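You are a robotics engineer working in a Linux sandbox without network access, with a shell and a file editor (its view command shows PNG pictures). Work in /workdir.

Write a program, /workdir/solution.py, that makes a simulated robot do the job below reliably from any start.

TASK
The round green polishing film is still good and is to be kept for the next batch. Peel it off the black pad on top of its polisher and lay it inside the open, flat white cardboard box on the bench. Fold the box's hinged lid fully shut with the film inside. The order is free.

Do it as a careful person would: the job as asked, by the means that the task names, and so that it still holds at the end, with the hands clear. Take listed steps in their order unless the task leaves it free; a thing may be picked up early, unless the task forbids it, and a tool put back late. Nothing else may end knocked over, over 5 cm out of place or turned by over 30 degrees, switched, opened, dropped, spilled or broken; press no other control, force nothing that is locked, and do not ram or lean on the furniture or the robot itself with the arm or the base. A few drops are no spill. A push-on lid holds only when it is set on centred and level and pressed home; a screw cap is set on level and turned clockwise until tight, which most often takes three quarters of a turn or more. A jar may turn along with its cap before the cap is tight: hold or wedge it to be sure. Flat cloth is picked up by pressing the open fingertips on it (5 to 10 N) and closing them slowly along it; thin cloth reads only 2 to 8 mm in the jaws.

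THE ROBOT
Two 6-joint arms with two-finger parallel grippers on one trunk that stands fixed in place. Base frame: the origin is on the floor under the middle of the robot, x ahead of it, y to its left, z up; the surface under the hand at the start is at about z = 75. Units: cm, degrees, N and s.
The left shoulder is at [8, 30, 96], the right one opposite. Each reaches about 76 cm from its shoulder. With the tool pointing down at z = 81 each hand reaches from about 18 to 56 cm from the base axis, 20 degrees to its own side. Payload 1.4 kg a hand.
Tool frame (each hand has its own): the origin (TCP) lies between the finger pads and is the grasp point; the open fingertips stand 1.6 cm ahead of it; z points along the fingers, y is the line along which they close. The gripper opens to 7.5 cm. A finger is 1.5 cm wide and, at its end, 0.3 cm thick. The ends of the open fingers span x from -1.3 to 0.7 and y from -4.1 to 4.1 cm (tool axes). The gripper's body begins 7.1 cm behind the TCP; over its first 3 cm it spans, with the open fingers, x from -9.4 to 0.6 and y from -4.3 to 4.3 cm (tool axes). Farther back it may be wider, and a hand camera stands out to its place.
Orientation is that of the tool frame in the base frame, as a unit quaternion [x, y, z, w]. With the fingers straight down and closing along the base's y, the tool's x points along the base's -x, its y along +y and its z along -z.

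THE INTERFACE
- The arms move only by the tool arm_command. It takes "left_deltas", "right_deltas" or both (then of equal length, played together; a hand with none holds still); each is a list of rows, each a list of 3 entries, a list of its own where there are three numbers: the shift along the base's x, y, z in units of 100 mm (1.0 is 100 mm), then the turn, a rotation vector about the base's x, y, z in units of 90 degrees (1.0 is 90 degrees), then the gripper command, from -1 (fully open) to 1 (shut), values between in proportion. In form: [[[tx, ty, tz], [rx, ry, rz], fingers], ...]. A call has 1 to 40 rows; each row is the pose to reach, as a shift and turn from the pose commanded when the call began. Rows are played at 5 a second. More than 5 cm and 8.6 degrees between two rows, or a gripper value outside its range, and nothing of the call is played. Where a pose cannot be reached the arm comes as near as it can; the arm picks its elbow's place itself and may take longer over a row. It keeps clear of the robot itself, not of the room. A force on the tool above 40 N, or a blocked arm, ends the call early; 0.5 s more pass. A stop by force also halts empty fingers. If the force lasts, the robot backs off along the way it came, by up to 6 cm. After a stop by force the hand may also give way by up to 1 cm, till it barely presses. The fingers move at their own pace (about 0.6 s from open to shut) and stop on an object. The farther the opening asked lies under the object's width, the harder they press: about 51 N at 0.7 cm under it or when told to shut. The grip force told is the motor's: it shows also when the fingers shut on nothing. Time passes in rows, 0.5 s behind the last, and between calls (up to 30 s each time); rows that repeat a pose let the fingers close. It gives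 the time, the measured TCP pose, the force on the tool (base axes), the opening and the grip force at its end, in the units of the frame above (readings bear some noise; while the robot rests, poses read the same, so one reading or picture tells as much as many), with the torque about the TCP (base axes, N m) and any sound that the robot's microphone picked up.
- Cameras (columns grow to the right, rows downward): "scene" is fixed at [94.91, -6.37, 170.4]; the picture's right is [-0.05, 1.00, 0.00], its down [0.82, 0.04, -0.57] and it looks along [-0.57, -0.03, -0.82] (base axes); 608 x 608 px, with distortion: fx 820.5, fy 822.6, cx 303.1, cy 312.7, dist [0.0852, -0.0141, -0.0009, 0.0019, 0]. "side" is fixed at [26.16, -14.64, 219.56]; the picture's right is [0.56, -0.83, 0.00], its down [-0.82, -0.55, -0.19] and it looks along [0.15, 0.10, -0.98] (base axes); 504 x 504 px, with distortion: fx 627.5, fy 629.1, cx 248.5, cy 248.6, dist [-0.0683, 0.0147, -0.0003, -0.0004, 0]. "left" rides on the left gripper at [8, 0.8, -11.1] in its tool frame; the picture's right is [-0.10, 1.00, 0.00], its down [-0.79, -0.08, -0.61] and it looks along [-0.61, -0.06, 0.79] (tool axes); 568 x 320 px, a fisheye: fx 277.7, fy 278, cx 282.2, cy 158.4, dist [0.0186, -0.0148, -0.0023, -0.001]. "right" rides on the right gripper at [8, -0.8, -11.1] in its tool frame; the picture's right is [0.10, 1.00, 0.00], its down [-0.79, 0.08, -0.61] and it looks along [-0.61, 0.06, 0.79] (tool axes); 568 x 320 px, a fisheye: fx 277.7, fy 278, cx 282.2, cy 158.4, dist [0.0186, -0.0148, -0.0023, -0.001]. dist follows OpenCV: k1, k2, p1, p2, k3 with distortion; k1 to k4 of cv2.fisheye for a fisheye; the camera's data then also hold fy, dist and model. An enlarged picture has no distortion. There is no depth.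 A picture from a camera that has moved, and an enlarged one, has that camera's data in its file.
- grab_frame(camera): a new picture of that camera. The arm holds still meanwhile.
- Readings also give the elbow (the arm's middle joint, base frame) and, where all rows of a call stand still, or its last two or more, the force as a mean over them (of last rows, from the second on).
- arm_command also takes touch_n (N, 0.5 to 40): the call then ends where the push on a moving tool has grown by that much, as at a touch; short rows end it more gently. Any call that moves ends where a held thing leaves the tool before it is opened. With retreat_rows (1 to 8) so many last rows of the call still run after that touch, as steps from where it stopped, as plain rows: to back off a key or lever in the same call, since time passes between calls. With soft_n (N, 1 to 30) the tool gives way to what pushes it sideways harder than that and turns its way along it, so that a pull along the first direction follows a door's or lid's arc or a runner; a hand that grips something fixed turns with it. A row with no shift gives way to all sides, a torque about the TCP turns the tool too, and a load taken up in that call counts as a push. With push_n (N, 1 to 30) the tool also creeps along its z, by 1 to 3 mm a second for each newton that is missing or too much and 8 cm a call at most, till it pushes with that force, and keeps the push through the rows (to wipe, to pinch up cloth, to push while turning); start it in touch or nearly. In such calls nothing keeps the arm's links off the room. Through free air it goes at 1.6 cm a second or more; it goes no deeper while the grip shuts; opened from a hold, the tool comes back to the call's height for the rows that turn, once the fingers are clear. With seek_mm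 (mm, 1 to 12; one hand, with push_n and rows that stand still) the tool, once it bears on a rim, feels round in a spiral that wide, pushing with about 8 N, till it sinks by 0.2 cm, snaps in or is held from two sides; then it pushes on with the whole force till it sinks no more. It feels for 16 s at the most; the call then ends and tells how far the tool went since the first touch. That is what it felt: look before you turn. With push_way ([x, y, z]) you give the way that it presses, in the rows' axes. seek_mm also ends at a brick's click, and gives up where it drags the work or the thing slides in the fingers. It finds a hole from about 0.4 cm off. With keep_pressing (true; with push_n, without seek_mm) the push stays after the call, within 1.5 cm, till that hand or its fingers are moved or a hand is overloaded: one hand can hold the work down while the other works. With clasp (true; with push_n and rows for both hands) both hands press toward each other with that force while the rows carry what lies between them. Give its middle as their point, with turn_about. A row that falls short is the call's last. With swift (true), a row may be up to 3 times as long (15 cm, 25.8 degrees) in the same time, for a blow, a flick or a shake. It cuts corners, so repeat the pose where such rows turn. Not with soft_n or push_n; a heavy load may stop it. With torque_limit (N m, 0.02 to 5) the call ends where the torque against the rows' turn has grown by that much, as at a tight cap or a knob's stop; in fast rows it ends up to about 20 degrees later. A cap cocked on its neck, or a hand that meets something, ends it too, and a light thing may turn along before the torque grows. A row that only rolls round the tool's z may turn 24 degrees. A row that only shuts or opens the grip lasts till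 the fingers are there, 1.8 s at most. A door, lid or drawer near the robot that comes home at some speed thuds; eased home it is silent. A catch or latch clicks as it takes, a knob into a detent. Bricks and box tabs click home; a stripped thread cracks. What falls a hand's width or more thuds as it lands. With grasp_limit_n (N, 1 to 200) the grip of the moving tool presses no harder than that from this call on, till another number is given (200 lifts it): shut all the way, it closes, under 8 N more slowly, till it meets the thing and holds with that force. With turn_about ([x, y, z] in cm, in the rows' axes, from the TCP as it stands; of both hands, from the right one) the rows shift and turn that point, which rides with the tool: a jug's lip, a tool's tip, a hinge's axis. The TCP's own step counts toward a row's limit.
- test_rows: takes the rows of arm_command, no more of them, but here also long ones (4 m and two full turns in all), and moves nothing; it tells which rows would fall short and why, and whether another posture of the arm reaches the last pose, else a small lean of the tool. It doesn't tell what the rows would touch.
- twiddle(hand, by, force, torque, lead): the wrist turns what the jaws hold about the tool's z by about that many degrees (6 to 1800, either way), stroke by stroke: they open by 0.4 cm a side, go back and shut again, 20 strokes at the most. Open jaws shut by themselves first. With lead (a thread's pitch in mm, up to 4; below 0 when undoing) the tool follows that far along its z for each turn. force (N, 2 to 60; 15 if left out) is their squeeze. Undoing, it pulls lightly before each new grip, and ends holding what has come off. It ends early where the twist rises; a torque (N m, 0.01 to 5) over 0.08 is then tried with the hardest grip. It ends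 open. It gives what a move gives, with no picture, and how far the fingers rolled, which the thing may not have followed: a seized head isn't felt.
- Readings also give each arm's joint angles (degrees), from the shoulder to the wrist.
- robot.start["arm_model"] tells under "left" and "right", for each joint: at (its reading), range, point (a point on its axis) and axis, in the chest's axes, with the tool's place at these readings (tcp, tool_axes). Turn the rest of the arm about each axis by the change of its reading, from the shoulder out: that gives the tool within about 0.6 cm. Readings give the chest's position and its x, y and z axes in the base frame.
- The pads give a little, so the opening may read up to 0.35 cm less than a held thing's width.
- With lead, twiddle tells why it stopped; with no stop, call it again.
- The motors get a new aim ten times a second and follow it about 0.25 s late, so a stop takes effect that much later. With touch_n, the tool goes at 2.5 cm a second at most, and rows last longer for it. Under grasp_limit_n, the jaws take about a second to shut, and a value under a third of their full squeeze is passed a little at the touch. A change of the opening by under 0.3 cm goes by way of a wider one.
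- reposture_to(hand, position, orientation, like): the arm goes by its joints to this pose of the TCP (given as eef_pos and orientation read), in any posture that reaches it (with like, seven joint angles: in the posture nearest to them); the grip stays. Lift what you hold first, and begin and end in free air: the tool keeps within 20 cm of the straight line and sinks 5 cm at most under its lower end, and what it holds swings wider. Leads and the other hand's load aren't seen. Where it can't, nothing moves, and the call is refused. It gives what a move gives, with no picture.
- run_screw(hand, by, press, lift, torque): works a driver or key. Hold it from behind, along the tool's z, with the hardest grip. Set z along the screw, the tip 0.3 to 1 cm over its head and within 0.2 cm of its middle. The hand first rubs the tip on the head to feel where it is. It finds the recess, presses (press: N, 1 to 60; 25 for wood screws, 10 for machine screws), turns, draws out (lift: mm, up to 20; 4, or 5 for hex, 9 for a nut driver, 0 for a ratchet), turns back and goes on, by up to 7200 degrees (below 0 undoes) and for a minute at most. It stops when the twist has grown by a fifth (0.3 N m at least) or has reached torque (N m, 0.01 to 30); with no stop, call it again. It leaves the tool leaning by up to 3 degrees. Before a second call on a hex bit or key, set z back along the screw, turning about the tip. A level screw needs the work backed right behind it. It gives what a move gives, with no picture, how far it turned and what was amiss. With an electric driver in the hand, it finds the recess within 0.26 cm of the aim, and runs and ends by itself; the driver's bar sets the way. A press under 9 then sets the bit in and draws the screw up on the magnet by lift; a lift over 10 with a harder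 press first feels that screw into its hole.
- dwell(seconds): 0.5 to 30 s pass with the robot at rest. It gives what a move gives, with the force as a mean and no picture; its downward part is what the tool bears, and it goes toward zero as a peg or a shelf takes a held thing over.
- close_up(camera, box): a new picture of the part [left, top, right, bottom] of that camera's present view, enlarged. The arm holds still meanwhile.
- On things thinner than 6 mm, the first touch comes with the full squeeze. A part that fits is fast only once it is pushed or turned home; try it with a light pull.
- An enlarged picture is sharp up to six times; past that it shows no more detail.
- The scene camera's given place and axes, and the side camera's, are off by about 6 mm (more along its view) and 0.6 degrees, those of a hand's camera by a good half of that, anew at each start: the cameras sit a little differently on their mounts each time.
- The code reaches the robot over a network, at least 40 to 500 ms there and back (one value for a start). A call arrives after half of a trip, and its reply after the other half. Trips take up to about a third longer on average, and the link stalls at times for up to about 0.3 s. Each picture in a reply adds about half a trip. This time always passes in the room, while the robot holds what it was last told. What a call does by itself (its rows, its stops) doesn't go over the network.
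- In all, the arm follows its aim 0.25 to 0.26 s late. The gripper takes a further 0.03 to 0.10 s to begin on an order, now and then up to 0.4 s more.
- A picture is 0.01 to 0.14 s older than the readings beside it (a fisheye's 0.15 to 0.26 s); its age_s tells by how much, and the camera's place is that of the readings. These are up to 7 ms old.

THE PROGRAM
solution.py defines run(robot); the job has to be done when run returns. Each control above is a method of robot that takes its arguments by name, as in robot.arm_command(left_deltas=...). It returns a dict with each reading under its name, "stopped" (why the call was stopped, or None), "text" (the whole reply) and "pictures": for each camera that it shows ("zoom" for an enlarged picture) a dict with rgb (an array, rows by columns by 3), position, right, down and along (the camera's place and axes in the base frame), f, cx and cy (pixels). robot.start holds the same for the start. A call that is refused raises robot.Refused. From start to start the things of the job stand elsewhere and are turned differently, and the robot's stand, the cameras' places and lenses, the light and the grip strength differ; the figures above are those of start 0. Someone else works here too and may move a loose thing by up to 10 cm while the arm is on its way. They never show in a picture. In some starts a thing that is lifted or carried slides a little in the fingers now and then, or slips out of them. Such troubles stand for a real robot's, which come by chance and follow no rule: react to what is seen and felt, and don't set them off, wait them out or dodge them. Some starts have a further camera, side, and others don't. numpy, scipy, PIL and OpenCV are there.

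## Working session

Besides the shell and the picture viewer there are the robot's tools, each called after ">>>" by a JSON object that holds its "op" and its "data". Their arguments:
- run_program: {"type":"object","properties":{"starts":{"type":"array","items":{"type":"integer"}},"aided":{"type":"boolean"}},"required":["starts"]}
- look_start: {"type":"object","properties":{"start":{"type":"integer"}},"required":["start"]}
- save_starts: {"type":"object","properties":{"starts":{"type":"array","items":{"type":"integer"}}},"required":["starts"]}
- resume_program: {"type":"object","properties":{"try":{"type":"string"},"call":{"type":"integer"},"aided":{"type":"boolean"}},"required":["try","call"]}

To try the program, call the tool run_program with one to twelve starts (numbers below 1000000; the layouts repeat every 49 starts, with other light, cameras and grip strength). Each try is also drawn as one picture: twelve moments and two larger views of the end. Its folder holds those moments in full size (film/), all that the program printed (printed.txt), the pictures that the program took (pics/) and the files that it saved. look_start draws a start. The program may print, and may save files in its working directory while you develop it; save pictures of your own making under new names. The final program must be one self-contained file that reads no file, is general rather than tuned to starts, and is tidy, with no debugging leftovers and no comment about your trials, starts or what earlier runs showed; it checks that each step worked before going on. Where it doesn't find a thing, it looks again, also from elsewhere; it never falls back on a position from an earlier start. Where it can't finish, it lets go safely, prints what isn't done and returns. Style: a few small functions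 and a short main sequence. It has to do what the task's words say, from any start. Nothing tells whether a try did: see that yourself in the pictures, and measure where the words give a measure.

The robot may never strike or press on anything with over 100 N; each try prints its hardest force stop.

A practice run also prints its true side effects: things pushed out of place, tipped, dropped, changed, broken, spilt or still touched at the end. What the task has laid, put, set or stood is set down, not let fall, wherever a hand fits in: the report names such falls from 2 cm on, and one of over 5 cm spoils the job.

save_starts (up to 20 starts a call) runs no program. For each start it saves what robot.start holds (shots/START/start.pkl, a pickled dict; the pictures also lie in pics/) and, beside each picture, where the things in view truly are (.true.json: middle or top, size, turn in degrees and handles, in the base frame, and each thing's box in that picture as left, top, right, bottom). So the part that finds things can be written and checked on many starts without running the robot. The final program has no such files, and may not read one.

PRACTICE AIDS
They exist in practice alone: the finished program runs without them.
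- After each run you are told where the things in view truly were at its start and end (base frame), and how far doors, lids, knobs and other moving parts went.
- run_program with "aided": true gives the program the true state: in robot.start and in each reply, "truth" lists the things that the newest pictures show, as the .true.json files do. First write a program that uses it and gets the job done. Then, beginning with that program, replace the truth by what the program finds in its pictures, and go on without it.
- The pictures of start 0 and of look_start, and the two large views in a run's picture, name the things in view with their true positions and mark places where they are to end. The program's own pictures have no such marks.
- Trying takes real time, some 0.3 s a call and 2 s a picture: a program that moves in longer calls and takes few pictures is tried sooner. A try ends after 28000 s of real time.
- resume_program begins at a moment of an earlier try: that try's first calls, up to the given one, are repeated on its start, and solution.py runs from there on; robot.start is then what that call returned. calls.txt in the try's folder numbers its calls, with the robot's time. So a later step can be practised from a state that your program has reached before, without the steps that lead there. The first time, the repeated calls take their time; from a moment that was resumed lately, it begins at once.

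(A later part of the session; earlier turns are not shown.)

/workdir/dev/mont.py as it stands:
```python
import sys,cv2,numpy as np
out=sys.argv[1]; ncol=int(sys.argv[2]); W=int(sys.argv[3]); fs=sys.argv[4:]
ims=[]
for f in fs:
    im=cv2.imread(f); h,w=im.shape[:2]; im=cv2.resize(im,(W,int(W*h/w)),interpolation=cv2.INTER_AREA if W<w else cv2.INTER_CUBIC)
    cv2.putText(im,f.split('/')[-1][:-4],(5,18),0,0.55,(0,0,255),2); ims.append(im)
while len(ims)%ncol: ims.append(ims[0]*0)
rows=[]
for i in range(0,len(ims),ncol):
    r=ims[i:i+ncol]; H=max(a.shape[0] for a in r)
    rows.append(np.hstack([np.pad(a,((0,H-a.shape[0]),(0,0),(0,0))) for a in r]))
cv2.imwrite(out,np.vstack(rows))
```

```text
truly, at the end (base frame, cm): polishing film middle [43.5, 1.1, 75.4]; lapping film box middle [43.1, 1.1, 75.7], turned 11.0 degrees; film box lid middle [43.1, 1.0, 76.5], turned to -0.0 degrees (shut 0.0, open 125.0); bottle cap middle [56.3, 11.7, 90.2], turned -70.0 degrees; front left clamp lever middle [61.4, 3.6, 104.3], turned to 0.0 degrees (shut 0.0, open 115.0); mode key middle [56.1, -1.3, 87.0], slid to -0.0 (shut 0.0, open 0.1); up key middle [56.0, -3.5, 87.0], slid to -0.0 (shut 0.0, open 0.1); water bottle middle [56.3, 11.7, 82.8], turned -70.0 degrees; down key middle [56.0, -5.8, 87.0], slid to -0.0 (shut 0.0, open 0.1); jog key middle [56.0, -8.0, 87.0], slid to -0.0 (shut 0.0, open 0.1); front right clamp lever middle [59.7, 32.4, 104.3], turned to 112.0 degrees (shut 0.0, open 115.0); clear key middle [55.9, -10.3, 87.0], slid to -0.0 (shut 0.0, open 0.1); start key middle [55.9, -12.5, 87.0], slid to -0.0 (shut 0.0, open 0.1); rubber polishing pad middle [71.8, -6.9, 101.6], turned -90.0 degrees; platen middle [71.8, -6.9, 100.8], turned to -0.0 degrees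 (shut 0.0, open 360.0); front right clamp lever middle [61.9, -17.9, 104.3], turned to 0.0 degrees (shut 0.0, open 115.0)
truly, parts that move: film box lid turns from 0 (shut) to 125 (open) degrees: 125 at the start, -0 to 125 on the way, -0 at the end; start key slides from 0 (shut) to 1 (open) mm: -0 at the start, -0 to -0 on the way, -0 at the end; mains switch turns from -12 (shut) to 12 (open) degrees: 12 at the start, 12 to 12 on the way, 12 at the end; clear key slides from 0 (shut) to 1 (open) mm: -0 at the start, -0 to -0 on the way, -0 at the end; jog key slides from 0 (shut) to 1 (open) mm: -0 at the start, -0 to -0 on the way, -0 at the end; down key slides from 0 (shut) to 1 (open) mm: -0 at the start, -0 to -0 on the way, -0 at the end; up key slides from 0 (shut) to 1 (open) mm: -0 at the start, -0 to -0 on the way, -0 at the end; mains switch turns from -12 (shut) to 12 (open) degrees: 12 at the start, 12 to 12 on the way, 12 at the end
Done: the film lies in the box and the lid is shut.

start 6031: the program ran to its end; ended at 244 s after 104 calls; force stops 0; side effects: none; picture: runs/077_start6031/film.png
truly, at the start (base frame, cm): polishing film middle [71.8, -6.9, 101.9]; lapping film box middle [41.7, -2.8, 75.7], turned 14.0 degrees; film box lid middle [39.0, 7.9, 82.3], turned to 125.0 degrees (shut 0.0, open 125.0); start key middle [55.4, 36.2, 87.0], slid to -0.0 (shut 0.0, open 0.1); waste water tub middle [51.0, -38.5, 80.0], turned -90.0 degrees; mains switch middle [53.4, 33.4, 78.5], turned to 12.0 degrees (shut -12.0, open 12.0); short-tailed cable coil middle [37.4, 42.3, 76.1], turned -90.0 degrees; clear key middle [55.4, 38.4, 87.0], slid to -0.0 (shut 0.0, open 0.1); jog key middle [55.4, 40.6, 87.0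], slid to -0.0 (shut 0.0, open 0.1); down key middle [55.4, 42.9, 87.0], slid to -0.0 (shut 0.0, open 0.1); up key middle [55.4, 45.1, 87.0], slid to -0.0 (shut 0.0, open 0.1); mains switch middle [53.9, -15.2, 78.5], turned to 12.0 degrees (shut -12.0, open 12.0); mode key middle [55.4, 47.4, 87.0], slid to -0.0 (shut 0.0, open 0.1); start key middle [55.9, -12.5, 87.0], slid to -0.0 (shut 0.0, open 0.1); masking tape roll middle [59.4, 22.3, 76.0], turned -60.0 degrees; bottle cap middle [56.3, 11.7, 90.2], turned -70.0 degrees
truly, at the end (base frame, cm): polishing film middle [42.1, -2.7, 75.4]; lapping film box middle [41.9, -3.0, 75.7], turned 14.0 degrees; film box lid middle [41.9, -3.1, 76.5], turned to -0.0 degrees (shut 0.0, open 125.0); front left clamp lever middle [61.4, 3.6, 104.3], turned to 0.0 degrees (shut 0.0, open 115.0); bottle cap middle [56.3, 11.7, 90.2], turned -70.0 degrees; mode key middle [56.1, -1.3, 87.0], slid to -0.0 (shut 0.0, open 0.1); up key middle [56.0, -3.5, 87.0], slid to -0.0 (shut 0.0, open 0.1); down key middle [56.0, -5.8, 87.0], slid to -0.0 (shut 0.0, open 0.1); jog key middle [56.0, -8.0, 87.0], slid to -0.0 (shut 0.0, open 0.1); water bottle middle [56.3, 11.7, 82.8], turned -70.0 degrees; clear key middle [55.9, -10.3, 87.0], slid to -0.0 (shut 0.0, open 0.1); start key middle [55.9, -12.5, 87.0], slid to -0.0 (shut 0.0, open 0.1); front right clamp lever middle [61.9, -17.9, 104.3], turned to 0.0 degrees (shut 0.0, open 115.0); front right clamp lever middle [59.7, 32.4, 104.3], turned to 112.0 degrees (shut 0.0, open 115.0); rubber polishing pad middle [71.8, -6.9, 101.6], turned -90.0 degrees; platen middle [71.8, -6.9, 100.8], turned to -0.0 degrees (shut 0.0, open 360.0)
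truly, parts that move: film box lid turns from 0 (shut) to 125 (open) degrees: 125 at the start, -0 to 125 on the way, -0 at the end; start key slides from 0 (shut) to 1 (open) mm: -0 at the start, -0 to -0 on the way, -0 at the end; mains switch turns from -12 (shut) to 12 (open) degrees: 12 at the start, 12 to 12 on the way, 12 at the end; clear key slides from 0 (shut) to 1 (open) mm: -0 at the start, -0 to -0 on the way, -0 at the end; jog key slides from 0 (shut) to 1 (open) mm: -0 at the start, -0 to -0 on the way, -0 at the end; down key slides from 0 (shut) to 1 (open) mm: -0 at the start, -0 to -0 on the way, -0 at the end; up key slides from 0 (shut) to 1 (open) mm: -0 at the start, -0 to -0 on the way, -0 at the end; mains switch turns from -12 (shut) to 12 (open) degrees: 12 at the start, 12 to 12 on the way, 12 at the end
Done: the film lies in the box and the lid is shut.

start 6032: the program ran to its end; ended at 263 s after 120 calls; force stops 0; side effects: none; picture: runs/077_start6032/film.png
truly, at the start (base frame, cm): polishing film middle [71.8, 3.1, 101.9]; lapping film box middle [42.7, -2.3, 75.7], turned 178.0 degrees; film box lid middle [42.3, -13.4, 82.3], turned to 125.0 degrees (shut 0.0, open 125.0); waste water tub middle [51.0, -28.5, 80.0], turned -90.0 degrees; bottle cap middle [56.3, 21.7, 90.2], turned -70.0 degrees; water bottle middle [56.3, 21.7, 82.8], turned -70.0 degrees; mains switch middle [53.4, 43.4, 78.5], turned to 12.0 degrees (shut -12.0, open 12.0); start key middle [55.4, 46.2, 87.0], slid to -0.0 (shut 0.0, open 0.1); masking tape roll middle [59.4, 32.3, 76.0], turned -60.0 degrees; clear key middle [55.4, 48.4, 87.0], slid to -0.0 (shut 0.0, open 0.1); short-tailed cable coil middle [37.4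, 52.3, 76.1], turned -90.0 degrees; jog key middle [55.4, 50.6, 87.0], slid to -0.0 (shut 0.0, open 0.1); mode key middle [56.1, 8.7, 87.0], slid to -0.0 (shut 0.0, open 0.1); down key middle [55.4, 52.9, 87.0], slid to -0.0 (shut 0.0, open 0.1); bottle cap middle [66.0, -40.5, 90.2], turned -70.0 degrees; front right clamp lever middle [59.7, 42.4, 104.3], turned to 112.0 degrees (shut 0.0, open 115.0)
truly, at the end (base frame, cm): polishing film middle [43.0, -2.6, 75.4]; lapping film box middle [42.7, -2.3, 75.7], turned 177.0 degrees; film box lid middle [42.7, -2.2, 76.5], turned to -0.0 degrees (shut 0.0, open 125.0); front right clamp lever middle [61.9, -7.9, 104.3], turned to 0.0 degrees (shut 0.0, open 115.0); start key middle [55.9, -2.5, 87.0], slid to -0.0 (shut 0.0, open 0.1); clear key middle [55.9, -0.3, 87.0], slid to -0.0 (shut 0.0, open 0.1); jog key middle [56.0, 2.0, 87.0], slid to -0.0 (shut 0.0, open 0.1); down key middle [56.0, 4.2, 87.0], slid to -0.0 (shut 0.0, open 0.1); up key middle [56.0, 6.5, 87.0], slid to -0.0 (shut 0.0, open 0.1); mains switch middle [53.9, -5.2, 78.5], turned to 12.0 degrees (shut -12.0, open 12.0); mode key middle [56.1, 8.7, 87.0], slid to -0.0 (shut 0.0, open 0.1); front left clamp lever middle [61.4, 13.6, 104.3], turned to 0.0 degrees (shut 0.0, open 115.0); rubber polishing pad middle [71.8, 3.1, 101.6], turned -90.0 degrees; platen middle [71.8, 3.1, 100.8], turned to -0.0 degrees (shut 0.0, open 360.0); waste water tub middle [51.0, -28.5, 80.0], turned -90.0 degrees; second fibre polisher middle [68.6, 2.8, 91.2], turned -91.0 degrees
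truly, parts that move: film box lid turns from 0 (shut) to 125 (open) degrees: 125 at the start, -0 to 125 on the way, -0 at the end; mains switch turns from -12 (shut) to 12 (open) degrees: 12 at the start, 12 to 12 on the way, 12 at the end; start key slides from 0 (shut) to 1 (open) mm: -0 at the start, -0 to -0 on the way, -0 at the end; clear key slides from 0 (shut) to 1 (open) mm: -0 at the start, -0 to -0 on the way, -0 at the end; jog key slides from 0 (shut) to 1 (open) mm: -0 at the start, -0 to -0 on the way, -0 at the end; mode key slides from 0 (shut) to 1 (open) mm: -0 at the start, -0 to -0 on the way, -0 at the end; down key slides from 0 (shut) to 1 (open) mm: -0 at the start, -0 to -0 on the way, -0 at the end; front right clamp lever turns from 0 (shut) to 115 (open) degrees: 112 at the start, 0 to 112 on the way, 0 at the end
Done: the film lies in the box and the lid is shut.

start 6033: the program ran to its end; ended at 229 s after 99 calls; force stops 0; side effects: none; picture: runs/077_start6033/film.png
truly, at the start (base frame, cm): polishing film middle [71.8, -6.9, 101.9]; lapping film box middle [42.9, -17.8, 75.7], turned 88.0 degrees; film box lid middle [31.8, -17.4, 82.3], turned to 125.0 degrees (shut 0.0, open 125.0); mains switch middle [53.4, 33.4, 78.5], turned to 12.0 degrees (shut -12.0, open 12.0); waste water tub middle [51.0, -38.5, 80.0], turned -90.0 degrees; short-tailed cable coil middle [37.4, 42.3, 76.1], turned -90.0 degrees; mains switch middle [53.9, -15.2, 78.5], turned to 12.0 degrees (shut -12.0, open 12.0); mode key middle [55.4, 47.4, 87.0], slid to -0.0 (shut 0.0, open 0.1); start key middle [55.9, -12.5, 87.0], slid to -0.0 (shut 0.0, open 0.1); masking tape roll middle [59.4, 22.3, 76.0], turned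 -60.0 degrees; bottle cap middle [56.3, 11.7, 90.2], turned -70.0 degrees; clear key middle [55.9, -10.3, 87.0], slid to -0.0 (shut 0.0, open 0.1); front right clamp lever middle [59.7, 32.4, 104.3], turned to 112.0 degrees (shut 0.0, open 115.0); water bottle middle [56.3, 11.7, 82.8], turned -70.0 degrees; cable tail middle [52.1, 50.4, 77.2]; jog key middle [56.0, -8.0, 87.0], slid to -0.0 (shut 0.0, open 0.1)
truly, at the end (base frame, cm): polishing film middle [43.6, -18.0, 75.4]; lapping film box middle [43.4, -17.8, 75.7], turned 88.0 degrees; film box lid middle [43.5, -17.8, 76.5], turned to -0.0 degrees (shut 0.0, open 125.0); front right clamp lever middle [61.9, -17.9, 104.3], turned to 0.0 degrees (shut 0.0, open 115.0); start key middle [55.9, -12.5, 87.0], slid to -0.0 (shut 0.0, open 0.1); clear key middle [55.9, -10.3, 87.0], slid to -0.0 (shut 0.0, open 0.1); jog key middle [56.0, -8.0, 87.0], slid to -0.0 (shut 0.0, open 0.1); down key middle [56.0, -5.8, 87.0], slid to -0.0 (shut 0.0, open 0.1); waste water tub middle [51.0, -38.5, 80.0], turned -90.0 degrees; mains switch middle [53.9, -15.2, 78.5], turned to 12.0 degrees (shut -12.0, open 12.0); up key middle [56.0, -3.5, 87.0], slid to -0.0 (shut 0.0, open 0.1); mode key middle [56.1, -1.3, 87.0], slid to -0.0 (shut 0.0, open 0.1); platen crank middle [71.1, -7.2, 100.0], turned to 0.0 degrees (shut 0.0, open 360.0); rubber polishing pad middle [71.7, -6.9, 101.6], turned -90.0 degrees; platen middle [71.8, -6.9, 100.8], turned to -0.0 degrees (shut 0.0, open 360.0); short-tailed cable coil middle [37.4, 42.3, 76.1], turned -90.0 degrees
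truly, parts that move: film box lid turns from 0 (shut) to 125 (open) degrees: 125 at the start, -0 to 125 on the way, -0 at the end; mains switch turns from -12 (shut) to 12 (open) degrees: 12 at the start, 12 to 12 on the way, 12 at the end; mains switch turns from -12 (shut) to 12 (open) degrees: 12 at the start, 12 to 12 on the way, 12 at the end; mode key slides from 0 (shut) to 1 (open) mm: -0 at the start, -0 to -0 on the way, -0 at the end; start key slides from 0 (shut) to 1 (open) mm: -0 at the start, -0 to -0 on the way, -0 at the end; clear key slides from 0 (shut) to 1 (open) mm: -0 at the start, -0 to -0 on the way, -0 at the end; front right clamp lever turns from 0 (shut) to 115 (open) degrees: 112 at the start, 0 to 112 on the way, 0 at the end; jog key slides from 0 (shut) to 1 (open) mm: -0 at the start, -0 to -0 on the way, -0 at the end
Done: the film lies in the box and the lid is shut.

start 6034: the program ran to its end; ended at 213 s after 103 calls; force stops 0; side effects: none; picture: runs/077_start6034/film.png
truly, at the start (base frame, cm): polishing film middle [61.8, 3.1, 101.9]; lapping film box middle [31.4, 4.7, 75.7], turned -179.0 degrees; film box lid middle [31.7, -6.4, 82.3], turned to 125.0 degrees (shut 0.0, open 125.0); waste water tub middle [41.0, -28.5, 80.0], turned -90.0 degrees; bottle cap middle [46.3, 21.7, 90.2], turned -70.0 degrees; water bottle middle [46.3, 21.7, 82.8], turned -70.0 degrees; masking tape roll middle [49.4, 32.3, 76.0], turned -60.0 degrees; start key middle [45.4, 46.2, 87.0], slid to -0.0 (shut 0.0, open 0.1); mains switch middle [43.4, 43.4, 78.5], turned to 12.0 degrees (shut -12.0, open 12.0); bottle cap middle [56.0, -40.5, 90.2], turned -70.0 degrees; clear key middle [45.4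, 48.4, 87.0], slid to -0.0 (shut 0.0, open 0.1); water bottle middle [56.0, -40.5, 82.8], turned -70.0 degrees; jog key middle [45.4, 50.6, 87.0], slid to -0.0 (shut 0.0, open 0.1); mode key middle [46.1, 8.7, 87.0], slid to -0.0 (shut 0.0, open 0.1); front right clamp lever middle [49.7, 42.4, 104.3], turned to 112.0 degrees (shut 0.0, open 115.0); down key middle [45.4, 52.9, 87.0], slid to -0.0 (shut 0.0, open 0.1)
truly, at the end (base frame, cm): polishing film middle [31.7, 5.0, 75.4]; lapping film box middle [31.4, 4.7, 75.7], turned -179.0 degrees; film box lid middle [31.4, 4.8, 76.5], turned to -0.0 degrees (shut 0.0, open 125.0); front right clamp lever middle [51.9, -7.9, 104.3], turned to 0.0 degrees (shut 0.0, open 115.0); clear key middle [45.9, -0.3, 87.0], slid to -0.0 (shut 0.0, open 0.1); jog key middle [46.0, 2.0, 87.0], slid to -0.0 (shut 0.0, open 0.1); start key middle [45.9, -2.5, 87.0], slid to -0.0 (shut 0.0, open 0.1); front left clamp lever middle [51.4, 13.6, 104.3], turned to 0.0 degrees (shut 0.0, open 115.0); down key middle [46.0, 4.2, 87.0], slid to -0.0 (shut 0.0, open 0.1); up key middle [46.0, 6.5, 87.0], slid to -0.0 (shut 0.0, open 0.1); mode key middle [46.1, 8.7, 87.0], slid to -0.0 (shut 0.0, open 0.1); platen crank middle [61.1, 2.8, 100.0], turned to 0.0 degrees (shut 0.0, open 360.0); rubber polishing pad middle [61.8, 3.1, 101.6], turned -90.0 degrees; platen middle [61.8, 3.1, 100.8], turned to -0.0 degrees (shut 0.0, open 360.0); bottle cap middle [46.3, 21.7, 90.2], turned -70.0 degrees; mains switch middle [43.9, -5.2, 78.5], turned to 12.0 degrees (shut -12.0, open 12.0)
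truly, parts that move: film box lid turns from 0 (shut) to 125 (open) degrees: 125 at the start, -0 to 125 on the way, -0 at the end; start key slides from 0 (shut) to 1 (open) mm: -0 at the start, -0 to -0 on the way, -0 at the end; mains switch turns from -12 (shut) to 12 (open) degrees: 12 at the start, 12 to 12 on the way, 12 at the end; clear key slides from 0 (shut) to 1 (open) mm: -0 at the start, -0 to -0 on the way, -0 at the end; jog key slides from 0 (shut) to 1 (open) mm: -0 at the start, -0 to -0 on the way, -0 at the end; mode key slides from 0 (shut) to 1 (open) mm: -0 at the start, -0 to -0 on the way, -0 at the end; front right clamp lever turns from 0 (shut) to 115 (open) degrees: 112 at the start, 0 to 112 on the way, 0 at the end; down key slides from 0 (shut) to 1 (open) mm: -0 at the start, -0 to -0 on the way, -0 at the end
Done: the film lies in the box and the lid is shut.

start 6035: the program ran to its end; ended at 200 s after 98 calls; force stops 0; side effects: none; picture: runs/077_start6035/film.png
truly, at the start (base frame, cm): polishing film middle [71.8, -6.9, 101.9]; lapping film box middle [42.5, -14.5, 75.7], turned 90.0 degrees; film box lid middle [31.4, -14.6, 82.3], turned to 125.0 degrees (shut 0.0, open 125.0); mains switch middle [53.4, 33.4, 78.5], turned to 12.0 degrees (shut -12.0, open 12.0); waste water tub middle [51.0, -38.5, 80.0], turned -90.0 degrees; short-tailed cable coil middle [37.4, 42.3, 76.1], turned -90.0 degrees; jog key middle [55.4, 40.6, 87.0], slid to -0.0 (shut 0.0, open 0.1); down key middle [55.4, 42.9, 87.0], slid to -0.0 (shut 0.0, open 0.1); up key middle [55.4, 45.1, 87.0], slid to -0.0 (shut 0.0, open 0.1); mains switch middle [53.9, -15.2, 78.5], turned to 12.0 degrees (shut -12.0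, open 12.0); mode key middle [55.4, 47.4, 87.0], slid to -0.0 (shut 0.0, open 0.1); start key middle [55.9, -12.5, 87.0], slid to -0.0 (shut 0.0, open 0.1); masking tape roll middle [59.4, 22.3, 76.0], turned -60.0 degrees; bottle cap middle [56.3, 11.7, 90.2], turned -70.0 degrees; front right clamp lever middle [59.7, 32.4, 104.3], turned to 112.0 degrees (shut 0.0, open 115.0); clear key middle [55.9, -10.3, 87.0], slid to -0.0 (shut 0.0, open 0.1)
truly, at the end (base frame, cm): polishing film middle [43.2, -14.5, 75.4]; lapping film box middle [42.9, -14.5, 75.7], turned 90.0 degrees; film box lid middle [43.0, -14.5, 76.5], turned to -0.0 degrees (shut 0.0, open 125.0); front right clamp lever middle [61.9, -17.9, 104.3], turned to 0.0 degrees (shut 0.0, open 115.0); start key middle [55.9, -12.5, 87.0], slid to -0.0 (shut 0.0, open 0.1); clear key middle [55.9, -10.3, 87.0], slid to -0.0 (shut 0.0, open 0.1); jog key middle [56.0, -8.0, 87.0], slid to -0.0 (shut 0.0, open 0.1); down key middle [56.0, -5.8, 87.0], slid to -0.0 (shut 0.0, open 0.1); up key middle [56.0, -3.5, 87.0], slid to -0.0 (shut 0.0, open 0.1); mains switch middle [53.9, -15.2, 78.5], turned to 12.0 degrees (shut -12.0, open 12.0); mode key middle [56.1, -1.3, 87.0], slid to -0.0 (shut 0.0, open 0.1); platen crank middle [71.1, -7.2, 100.0], turned to 0.0 degrees (shut 0.0, open 360.0); rubber polishing pad middle [71.8, -6.9, 101.6], turned -90.0 degrees; platen middle [71.8, -6.9, 100.8], turned to -0.0 degrees (shut 0.0, open 360.0); waste water tub middle [51.0, -38.5, 80.0], turned -90.0 degrees; front left clamp lever middle [61.4, 3.6, 104.3], turned to 0.0 degrees (shut 0.0, open 115.0)
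truly, parts that move: film box lid turns from 0 (shut) to 125 (open) degrees: 125 at the start, -0 to 125 on the way, -0 at the end; mains switch turns from -12 (shut) to 12 (open) degrees: 12 at the start, 12 to 12 on the way, 12 at the end; jog key slides from 0 (shut) to 1 (open) mm: -0 at the start, -0 to -0 on the way, -0 at the end; down key slides from 0 (shut) to 1 (open) mm: -0 at the start, -0 to -0 on the way, -0 at the end; up key slides from 0 (shut) to 1 (open) mm: -0 at the start, -0 to -0 on the way, -0 at the end; mains switch turns from -12 (shut) to 12 (open) degrees: 12 at the start, 12 to 12 on the way, 12 at the end; mode key slides from 0 (shut) to 1 (open) mm: -0 at the start, -0 to -0 on the way, -0 at the end; start key slides from 0 (shut) to 1 (open) mm: -0 at the start, -0 to -0 on the way, -0 at the end
Done: the film lies in the box and the lid is shut.

start 6036: the program ran to its end; ended at 261 s after 128 calls; force stops 0; side effects: none; picture: runs/077_start6036/film.png
truly, at the start (base frame, cm): polishing film middle [66.8, -11.9, 101.9]; lapping film box middle [37.6, -18.9, 75.7], turned 88.0 degrees; film box lid middle [26.5, -18.5, 82.3], turned to 125.0 degrees (shut 0.0, open 125.0); short-tailed cable coil middle [32.4, 37.3, 76.1], turned -90.0 degrees; mains switch middle [48.9, -20.2, 78.5], turned to 12.0 degrees (shut -12.0, open 12.0); start key middle [50.9, -17.5, 87.0], slid to -0.0 (shut 0.0, open 0.1); waste water tub middle [46.0, -43.5, 80.0], turned -90.0 degrees; clear key middle [50.9, -15.3, 87.0], slid to -0.0 (shut 0.0, open 0.1); mains switch middle [48.4, 28.4, 78.5], turned to 12.0 degrees (shut -12.0, open 12.0); jog key middle [51.0, -13.0, 87.0], slid to -0.0 (shut 0.0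, open 0.1); down key middle [51.0, -10.8, 87.0], slid to -0.0 (shut 0.0, open 0.1); up key middle [51.0, -8.5, 87.0], slid to -0.0 (shut 0.0, open 0.1); front right clamp lever middle [56.9, -22.9, 104.3], turned to 0.0 degrees (shut 0.0, open 115.0); cable tail middle [47.1, 45.4, 77.2]; cable tail middle [42.1, 50.0, 77.2]; mode key middle [51.1, -6.3, 87.0], slid to -0.0 (shut 0.0, open 0.1)
truly, at the end (base frame, cm): polishing film middle [38.7, -18.7, 75.4]; lapping film box middle [38.7, -18.9, 75.7], turned 87.0 degrees; film box lid middle [38.8, -18.9, 76.5], turned to -0.0 degrees (shut 0.0, open 125.0); front right clamp lever middle [56.9, -22.9, 104.3], turned to 0.0 degrees (shut 0.0, open 115.0); start key middle [50.9, -17.5, 87.0], slid to -0.0 (shut 0.0, open 0.1); clear key middle [50.9, -15.3, 87.0], slid to -0.0 (shut 0.0, open 0.1); jog key middle [51.0, -13.0, 87.0], slid to -0.0 (shut 0.0, open 0.1); down key middle [51.0, -10.8, 87.0], slid to -0.0 (shut 0.0, open 0.1); up key middle [51.0, -8.5, 87.0], slid to -0.0 (shut 0.0, open 0.1); mains switch middle [48.9, -20.2, 78.5], turned to 12.0 degrees (shut -12.0, open 12.0); mode key middle [51.1, -6.3, 87.0], slid to -0.0 (shut 0.0, open 0.1); platen crank middle [66.1, -12.2, 100.0], turned to 0.0 degrees (shut 0.0, open 360.0); rubber polishing pad middle [66.8, -11.9, 101.6], turned -90.0 degrees; platen middle [66.8, -11.9, 100.8], turned to -0.0 degrees (shut 0.0, open 360.0); front left clamp lever middle [56.4, -1.4, 104.3], turned to 0.0 degrees (shut 0.0, open 115.0); waste water tub middle [46.0, -43.5, 80.0], turned -90.0 degrees
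truly, parts that move: film box lid turns from 0 (shut) to 125 (open) degrees: 125 at the start, -0 to 125 on the way, -0 at the end; mains switch turns from -12 (shut) to 12 (open) degrees: 12 at the start, 12 to 12 on the way, 12 at the end; start key slides from 0 (shut) to 1 (open) mm: -0 at the start, -0 to -0 on the way, -0 at the end; clear key slides from 0 (shut) to 1 (open) mm: -0 at the start, -0 to -0 on the way, -0 at the end; mains switch turns from -12 (shut) to 12 (open) degrees: 12 at the start, 12 to 12 on the way, 12 at the end; jog key slides from 0 (shut) to 1 (open) mm: -0 at the start, -0 to -0 on the way, -0 at the end; down key slides from 0 (shut) to 1 (open) mm: -0 at the start, -0 to -0 on the way, -0 at the end; up key slides from 0 (shut) to 1 (open) mm: -0 at the start, -0 to -0 on the way, -0 at the end
Done: the film lies in the box and the lid is shut.

start 6037: the program ran to its end; ended at 248 s after 108 calls; force stops 0; side effects: none; picture: runs/077_start6037/film.png
truly, at the start (base frame, cm): polishing film middle [62.8, 31.7, 101.9]; lapping film box middle [43.6, 10.4, 75.7], turned -163.0 degrees; film box lid middle [46.8, -0.2, 82.3], turned to 125.0 degrees (shut 0.0, open 125.0); mode key middle [47.6, 24.6, 87.0], slid to -0.0 (shut 0.0, open 0.1); up key middle [49.2, 23.0, 87.0], slid to -0.0 (shut 0.0, open 0.1); bottle cap middle [38.6, 33.9, 90.2], turned -25.0 degrees; down key middle [50.8, 21.4, 87.0], slid to -0.0 (shut 0.0, open 0.1); jog key middle [52.3, 19.8, 87.0], slid to -0.0 (shut 0.0, open 0.1); water bottle middle [38.6, 33.9, 82.8], turned -25.0 degrees; clear key middle [53.9, 18.2, 87.0], slid to -0.0 (shut 0.0, open 0.1); start key middle [55.5, 16.6, 87.0], slid to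 -0.0 (shut 0.0, open 0.1); front left clamp lever middle [48.0, 31.8, 104.3], turned to 0.0 degrees (shut 0.0, open 115.0); mains switch middle [56.0, 13.2, 78.5], turned to 12.0 degrees (shut -12.0, open 12.0); second fibre polisher middle [60.7, 29.3, 91.2], turned -46.0 degrees; masking tape roll middle [33.2, 43.6, 76.0], turned -15.0 degrees; clear plastic bag middle [53.3, 44.8, 82.4]
truly, at the end (base frame, cm): polishing film middle [44.0, 10.3, 75.6]; lapping film box middle [43.6, 10.4, 75.7], turned -163.0 degrees; film box lid middle [43.6, 10.5, 76.5], turned to -0.0 degrees (shut 0.0, open 125.0); bottle cap middle [38.6, 33.9, 90.2], turned -25.0 degrees; front right clamp lever middle [26.4, 51.0, 104.3], turned to 112.0 degrees (shut 0.0, open 115.0); front left clamp lever middle [48.0, 31.8, 104.3], turned to 0.0 degrees (shut 0.0, open 115.0); start key middle [20.7, 50.6, 87.0], slid to -0.0 (shut 0.0, open 0.1); water bottle middle [38.6, 33.9, 82.8], turned -25.0 degrees; clear key middle [19.1, 52.2, 87.0], slid to -0.0 (shut 0.0, open 0.1); mode key middle [47.6, 24.6, 87.0], slid to -0.0 (shut 0.0, open 0.1); start key middle [55.5, 16.6, 87.0], slid to -0.0 (shut 0.0, open 0.1); front right clamp lever middle [63.5, 17.0, 104.3], turned to 0.0 degrees (shut 0.0, open 115.0); jog key middle [17.5, 53.8, 87.0], slid to -0.0 (shut 0.0, open 0.1); clear key middle [53.9, 18.2, 87.0], slid to -0.0 (shut 0.0, open 0.1); jog key middle [52.3, 19.8, 87.0], slid to -0.0 (shut 0.0, open 0.1); up key middle [49.2, 23.0, 87.0], slid to -0.0 (shut 0.0, open 0.1)
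truly, parts that move: film box lid turns from 0 (shut) to 125 (open) degrees: 125 at the start, -0 to 125 on the way, -0 at the end; mode key slides from 0 (shut) to 1 (open) mm: -0 at the start, -0 to -0 on the way, -0 at the end; up key slides from 0 (shut) to 1 (open) mm: -0 at the start, -0 to -0 on the way, -0 at the end; down key slides from 0 (shut) to 1 (open) mm: -0 at the start, -0 to -0 on the way, -0 at the end; jog key slides from 0 (shut) to 1 (open) mm: -0 at the start, -0 to -0 on the way, -0 at the end; clear key slides from 0 (shut) to 1 (open) mm: -0 at the start, -0 to -0 on the way, -0 at the end; start key slides from 0 (shut) to 1 (open) mm: -0 at the start, -0 to -0 on the way, -0 at the end; front left clamp lever turns from 0 (shut) to 115 (open) degrees: 0 at the start, 0 to 0 on the way, 0 at the end
Done: the film lies in the box and the lid is shut.

start 6038: the program ran to its end; ended at 234 s after 101 calls; force stops 0; side effects: none; picture: runs/077_start6038/film.png
truly, at the start (base frame, cm): polishing film middle [71.8, -6.9, 101.9]; lapping film box middle [41.2, -1.4, 75.7], turned -7.0 degrees; film box lid middle [42.5, 9.6, 82.3], turned to 125.0 degrees (shut 0.0, open 125.0); waste water tub middle [51.0, -38.5, 80.0], turned -90.0 degrees; mains switch middle [53.4, 33.4, 78.5], turned to 12.0 degrees (shut -12.0, open 12.0); short-tailed cable coil middle [37.4, 42.3, 76.1], turned -90.0 degrees; mains switch middle [53.9, -15.2, 78.5], turned to 12.0 degrees (shut -12.0, open 12.0); mode key middle [55.4, 47.4, 87.0], slid to -0.0 (shut 0.0, open 0.1); start key middle [55.9, -12.5, 87.0], slid to -0.0 (shut 0.0, open 0.1); masking tape roll middle [59.4, 22.3, 76.0], turned -60.0 degrees; bottle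 cap middle [56.3, 11.7, 90.2], turned -70.0 degrees; clear key middle [55.9, -10.3, 87.0], slid to -0.0 (shut 0.0, open 0.1); front right clamp lever middle [59.7, 32.4, 104.3], turned to 112.0 degrees (shut 0.0, open 115.0); water bottle middle [56.3, 11.7, 82.8], turned -70.0 degrees; cable tail middle [52.1, 50.4, 77.2]; jog key middle [56.0, -8.0, 87.0], slid to -0.0 (shut 0.0, open 0.1)
truly, at the end (base frame, cm): polishing film middle [41.7, -1.4, 75.4]; lapping film box middle [41.3, -1.7, 75.7], turned -6.0 degrees; film box lid middle [41.3, -1.8, 76.5], turned to -0.0 degrees (shut 0.0, open 125.0); front left clamp lever middle [61.4, 3.6, 104.3], turned to 0.0 degrees (shut 0.0, open 115.0); bottle cap middle [56.3, 11.7, 90.2], turned -70.0 degrees; mode key middle [56.1, -1.3, 87.0], slid to -0.0 (shut 0.0, open 0.1); up key middle [56.0, -3.5, 87.0], slid to -0.0 (shut 0.0, open 0.1); down key middle [56.0, -5.8, 87.0], slid to -0.0 (shut 0.0, open 0.1); jog key middle [56.0, -8.0, 87.0], slid to -0.0 (shut 0.0, open 0.1); water bottle middle [56.3, 11.7, 82.8], turned -70.0 degrees; clear key middle [55.9, -10.3, 87.0], slid to -0.0 (shut 0.0, open 0.1); start key middle [55.9, -12.5, 87.0], slid to -0.0 (shut 0.0, open 0.1); front right clamp lever middle [59.7, 32.4, 104.3], turned to 112.0 degrees (shut 0.0, open 115.0); front right clamp lever middle [61.9, -17.9, 104.3], turned to 0.0 degrees (shut 0.0, open 115.0); rubber polishing pad middle [71.8, -6.9, 101.6], turned -90.0 degrees; platen middle [71.8, -6.9, 100.8], turned to -0.0 degrees (shut 0.0, open 360.0)
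truly, parts that move: film box lid turns from 0 (shut) to 125 (open) degrees: 125 at the start, -0 to 125 on the way, -0 at the end; mains switch turns from -12 (shut) to 12 (open) degrees: 12 at the start, 12 to 12 on the way, 12 at the end; mains switch turns from -12 (shut) to 12 (open) degrees: 12 at the start, 12 to 12 on the way, 12 at the end; mode key slides from 0 (shut) to 1 (open) mm: -0 at the start, -0 to -0 on the way, -0 at the end; start key slides from 0 (shut) to 1 (open) mm: -0 at the start, -0 to -0 on the way, -0 at the end; clear key slides from 0 (shut) to 1 (open) mm: -0 at the start, -0 to -0 on the way, -0 at the end; front right clamp lever turns from 0 (shut) to 115 (open) degrees: 112 at the start, 0 to 112 on the way, 0 at the end; jog key slides from 0 (shut) to 1 (open) mm: -0 at the start, -0 to -0 on the way, -0 at the end
Done: the film lies in the box and the lid is shut.
```

View /workdir/runs/077_start6036/film.png

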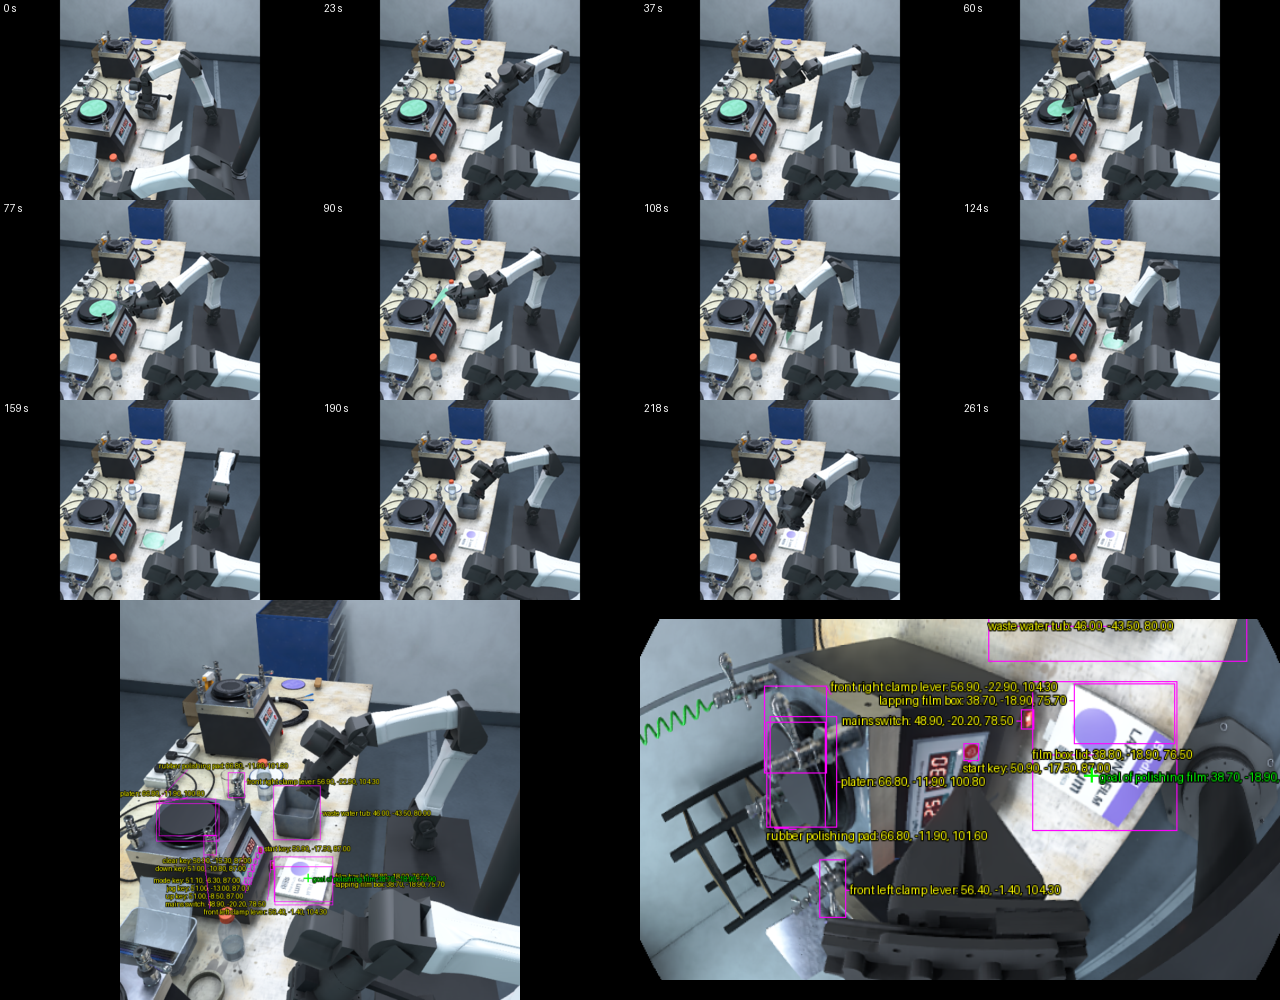

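View /workdir/runs/077_start6037/film.png

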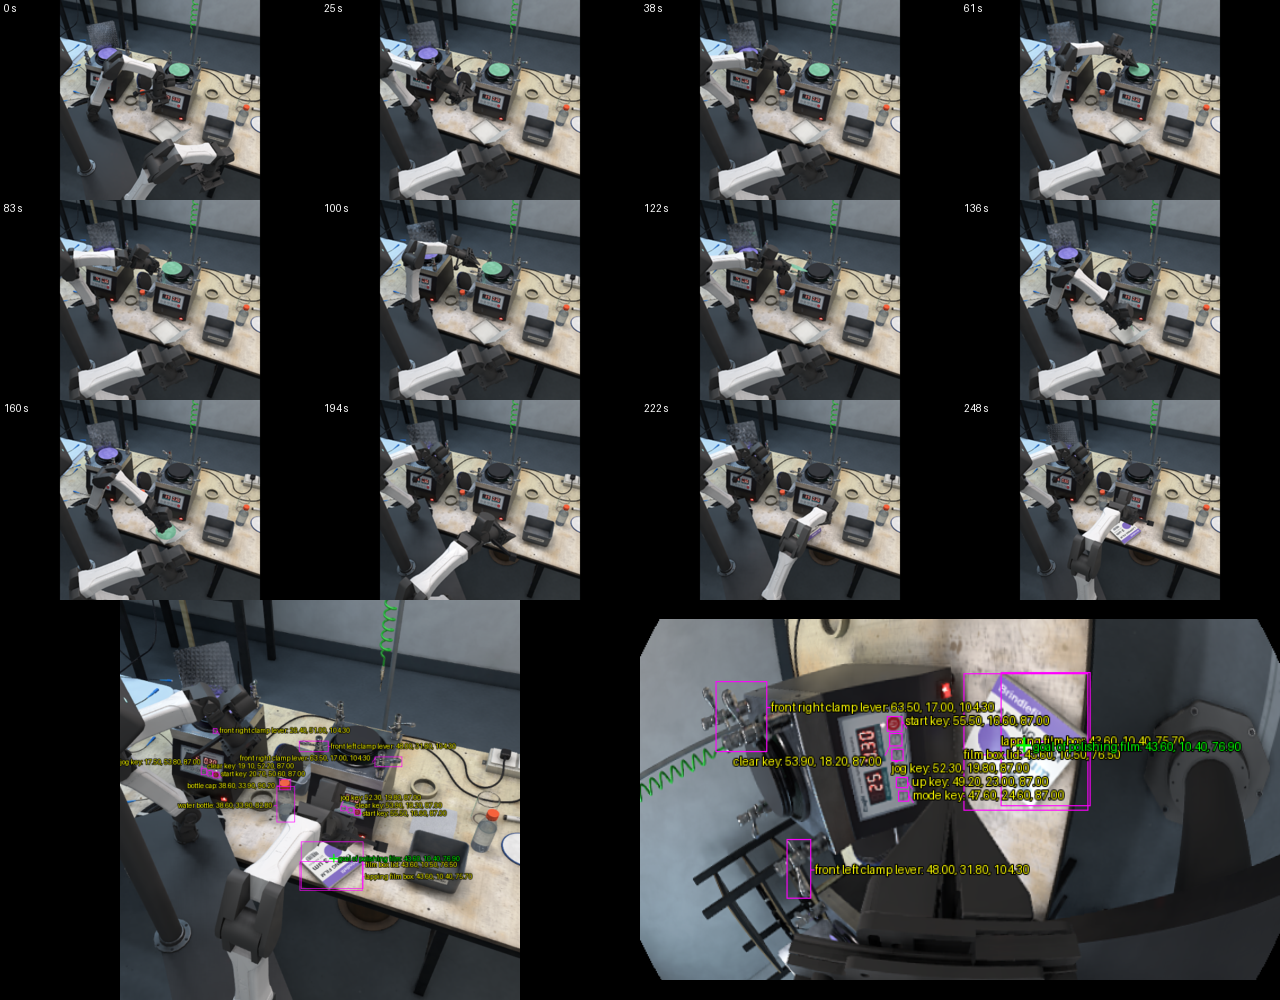

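```bash
cd /workdir/runs/077_start6036; ls pics | tail -30; tail -45 calls.txt | cut -c1-150; cat ../../dev/p/t_shut.py
```

```text
126_zoom.json
126_zoom.png
128_right.json
128_right.png
129_right.json
129_right.png
130_zoom.json
130_zoom.png
133_right.json
133_right.png
134_right.json
134_right.png
135_zoom.json
135_zoom.png
137_right.json
137_right.png
138_right.json
138_right.png
139_zoom.json
139_zoom.png
142_right.json
142_right.png
143_right.json
143_right.png
144_zoom.json
144_zoom.png
155_right.json
155_right.png
156_zoom.json
156_zoom.png
84 135.8 s arm_command
85 145.4 s grab_frame
86 145.5 s close_up
87 158.7 s arm_command
88 162.1 s arm_command
89 170.7 s arm_command
90 179.3 s arm_command
91 180.7 s arm_command
92 182.1 s arm_command
93 186.1 s arm_command
94 190.1 s arm_command
95 190.2 s grab_frame
96 190.4 s close_up
97 190.9 s grab_frame
98 191.1 s close_up
99 193.4 s arm_command
100 193.5 s grab_frame
101 194.8 s grab_frame
102 194.9 s close_up
103 197.7 s arm_command
104 197.8 s grab_frame
105 198.9 s grab_frame
106 199.1 s close_up
107 203.5 s arm_command
108 203.5 s grab_frame
109 204.6 s grab_frame
110 204.8 s close_up
111 210.5 s arm_command
112 210.6 s grab_frame
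113 211.8 s grab_frame
114 211.9 s close_up
115 218.2 s arm_command
116 218.3 s grab_frame
117 219.1 s grab_frame
118 219.2 s close_up
119 229.4 s arm_command
120 232.8 s arm_command
121 241.4 s arm_command
122 250.1 s arm_command
123 251.4 s arm_command
124 252.8 s arm_command
125 256.9 s arm_command
126 260.9 s arm_command
127 260.9 s grab_frame
128 261.1 s close_up
from t_cal import *
import re
def fit_lid(view, frame, doubt, image):
    normals = np.repeat([way(azimuth) for azimuth in range(0, 360, 90)], 12, axis=0)
    tangents = np.cross(UP, normals)
    points = 7.05 * normals + np.tile(np.linspace(-6, 6, 12), 4)[:, None] * tangents
    return fit_outline(view, image, frame, points, tangents * 0.5, doubt, False)
ims=[]
for r in ('015_start0','015_start7','016_start0','016_start13','016_start16','016_start19'):
    f=sorted(glob.glob(f'/workdir/runs/{r}/pics/*zoom.png'))[-1]; pic=loadpic(f); v=View(pic,I)
    t=open(f'/workdir/runs/{r}/log.txt').read().strip().split('\n')[-1]; m=re.search(r'box (\[.*?\]).*hinge (\S+) lid (\S+)',t); c=eval(m[1]); box=level([c[0],c[1],75],float(m[2]))
    top=find_squares(v,box.out(1.5*UP),5,7.0,box.yaw+np.arange(-15,16,3),0.4)[0]
    im=pic['rgb'][:,:,::-1].copy(); o=[]
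    for image,col in ((np.where(np.isfinite(v.grey),pic['rgb'][...,2],np.nan).astype(np.float32),(0,0,255)),(v.grey,(0,160,0))):
        lid,clear=fit_lid(v,top,1.5,image); o.append('%s tilt %s clear %s'%(lid.p,np.degrees(lid.R.inv().apply(UP)[:2]).round(1),clear.reshape(4,-1).mean(1)))
        cv2.polylines(im,[v.pixels(lid.out(np.array([[1,1,0],[1,-1,0],[-1,-1,0],[-1,1,0]])*7.05)).round().astype(np.int32)],True,col,1)
    g=v.sample(v.green,grid(top,8,.25)); print(r,m[3],top.p,o,np.nanmedian(g),np.nanpercentile(g,99.5))
    cv2.imwrite(f'/tmp/{r}.png',im); ims.append(f'/tmp/{r}.png')
import os; os.system('python3 ../mont.py ../m.png 3 520 '+' '.join(ims))
```

```bash
cd /workdir/runs/077_start6036; ls pics | grep zoom.png | tail -9; cd pics; python3 /workdir/dev/mont.py /workdir/dev/m.png 2 520 $(ls *zoom.png | tail -8 | head -2) 144_zoom.png 156_zoom.png; cat /workdir/dev/p/t_cal.py | head -30; cat ../log.txt 2>/dev/null | tail -3
```

```text
106_zoom.png
119_zoom.png
122_zoom.png
126_zoom.png
130_zoom.png
135_zoom.png
139_zoom.png
144_zoom.png
156_zoom.png
import sys,time,glob,pickle; sys.path.insert(0,'..')
for f in ('a_head','b_see','c_plan'): exec(open(f+'.py').read())
from lib import loadpic
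np.set_printoptions(precision=2,suppress=True,linewidth=200)
L=pickle.load(open('../layouts.pkl','rb')); I=level([0,0,0])
def tcp(pic,side):
    cam=np.array([[-0.10*side,1,0],[-.79,-.08*side,-.61],[-.61,-.06*side,.79]])
    R=Rot.align_vectors(np.array([pic['right'],pic['down'],pic['along']]),cam)[0]
    return Frame(pic['position']-R.apply([8,.8*side,-11.1]),R)
def sightings(s):
    l=L[s]; side=1 if l['film'][1]>0 else -1; box=level([*l['box'][:2],75],l['hinge'])
    f=sorted(x for x in glob.glob(f'/workdir/runs/013_start{s}/pics/*.png') if '000_' not in x)
    S=[]
    for k in (0,1,2):
        P=tcp(loadpic(f[2*k]),side); v=View(loadpic(f[2*k+1]),I)
        if k==1:
            sc,f0=find_disc(v,l["film"],8,np.arange(95,109.)); g,sup=fit_film(v,f0,2); X=level(l['film'])
        else:
            sq=find_squares(v,box.p+1.4*UP,5,6.9,box.yaw+np.arange(-6,7,3),0.6)
            g,sup=fit_box(v,Frame(sq[0].p-1.4*UP,sq[0].R),2); X=box
        S.append((joints(side,P),P.inverse().carry(g),X,k,g))
    return side,S
if __name__=='__main__':
  for s in (0,13,16,19,23,29,34,7):
    side,S=sightings(s)
    def res(d,w=True):
        o=[]
        for q,loc,X,k,g in S:
            T=tool_pose(side,q+d).carry(loc); r=np.r_[T.p-X.p,np.degrees(T.R.apply(UP)[:2]),((T.yaw-X.yaw+180)%360-180)*(k!=1)]
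            o.append(r*([[.5,.5,.5,.05,.05,.3],[1,1,1,.3,.3,0],[1,1,1,.3,.3,.3]][k] if w else 1))
```

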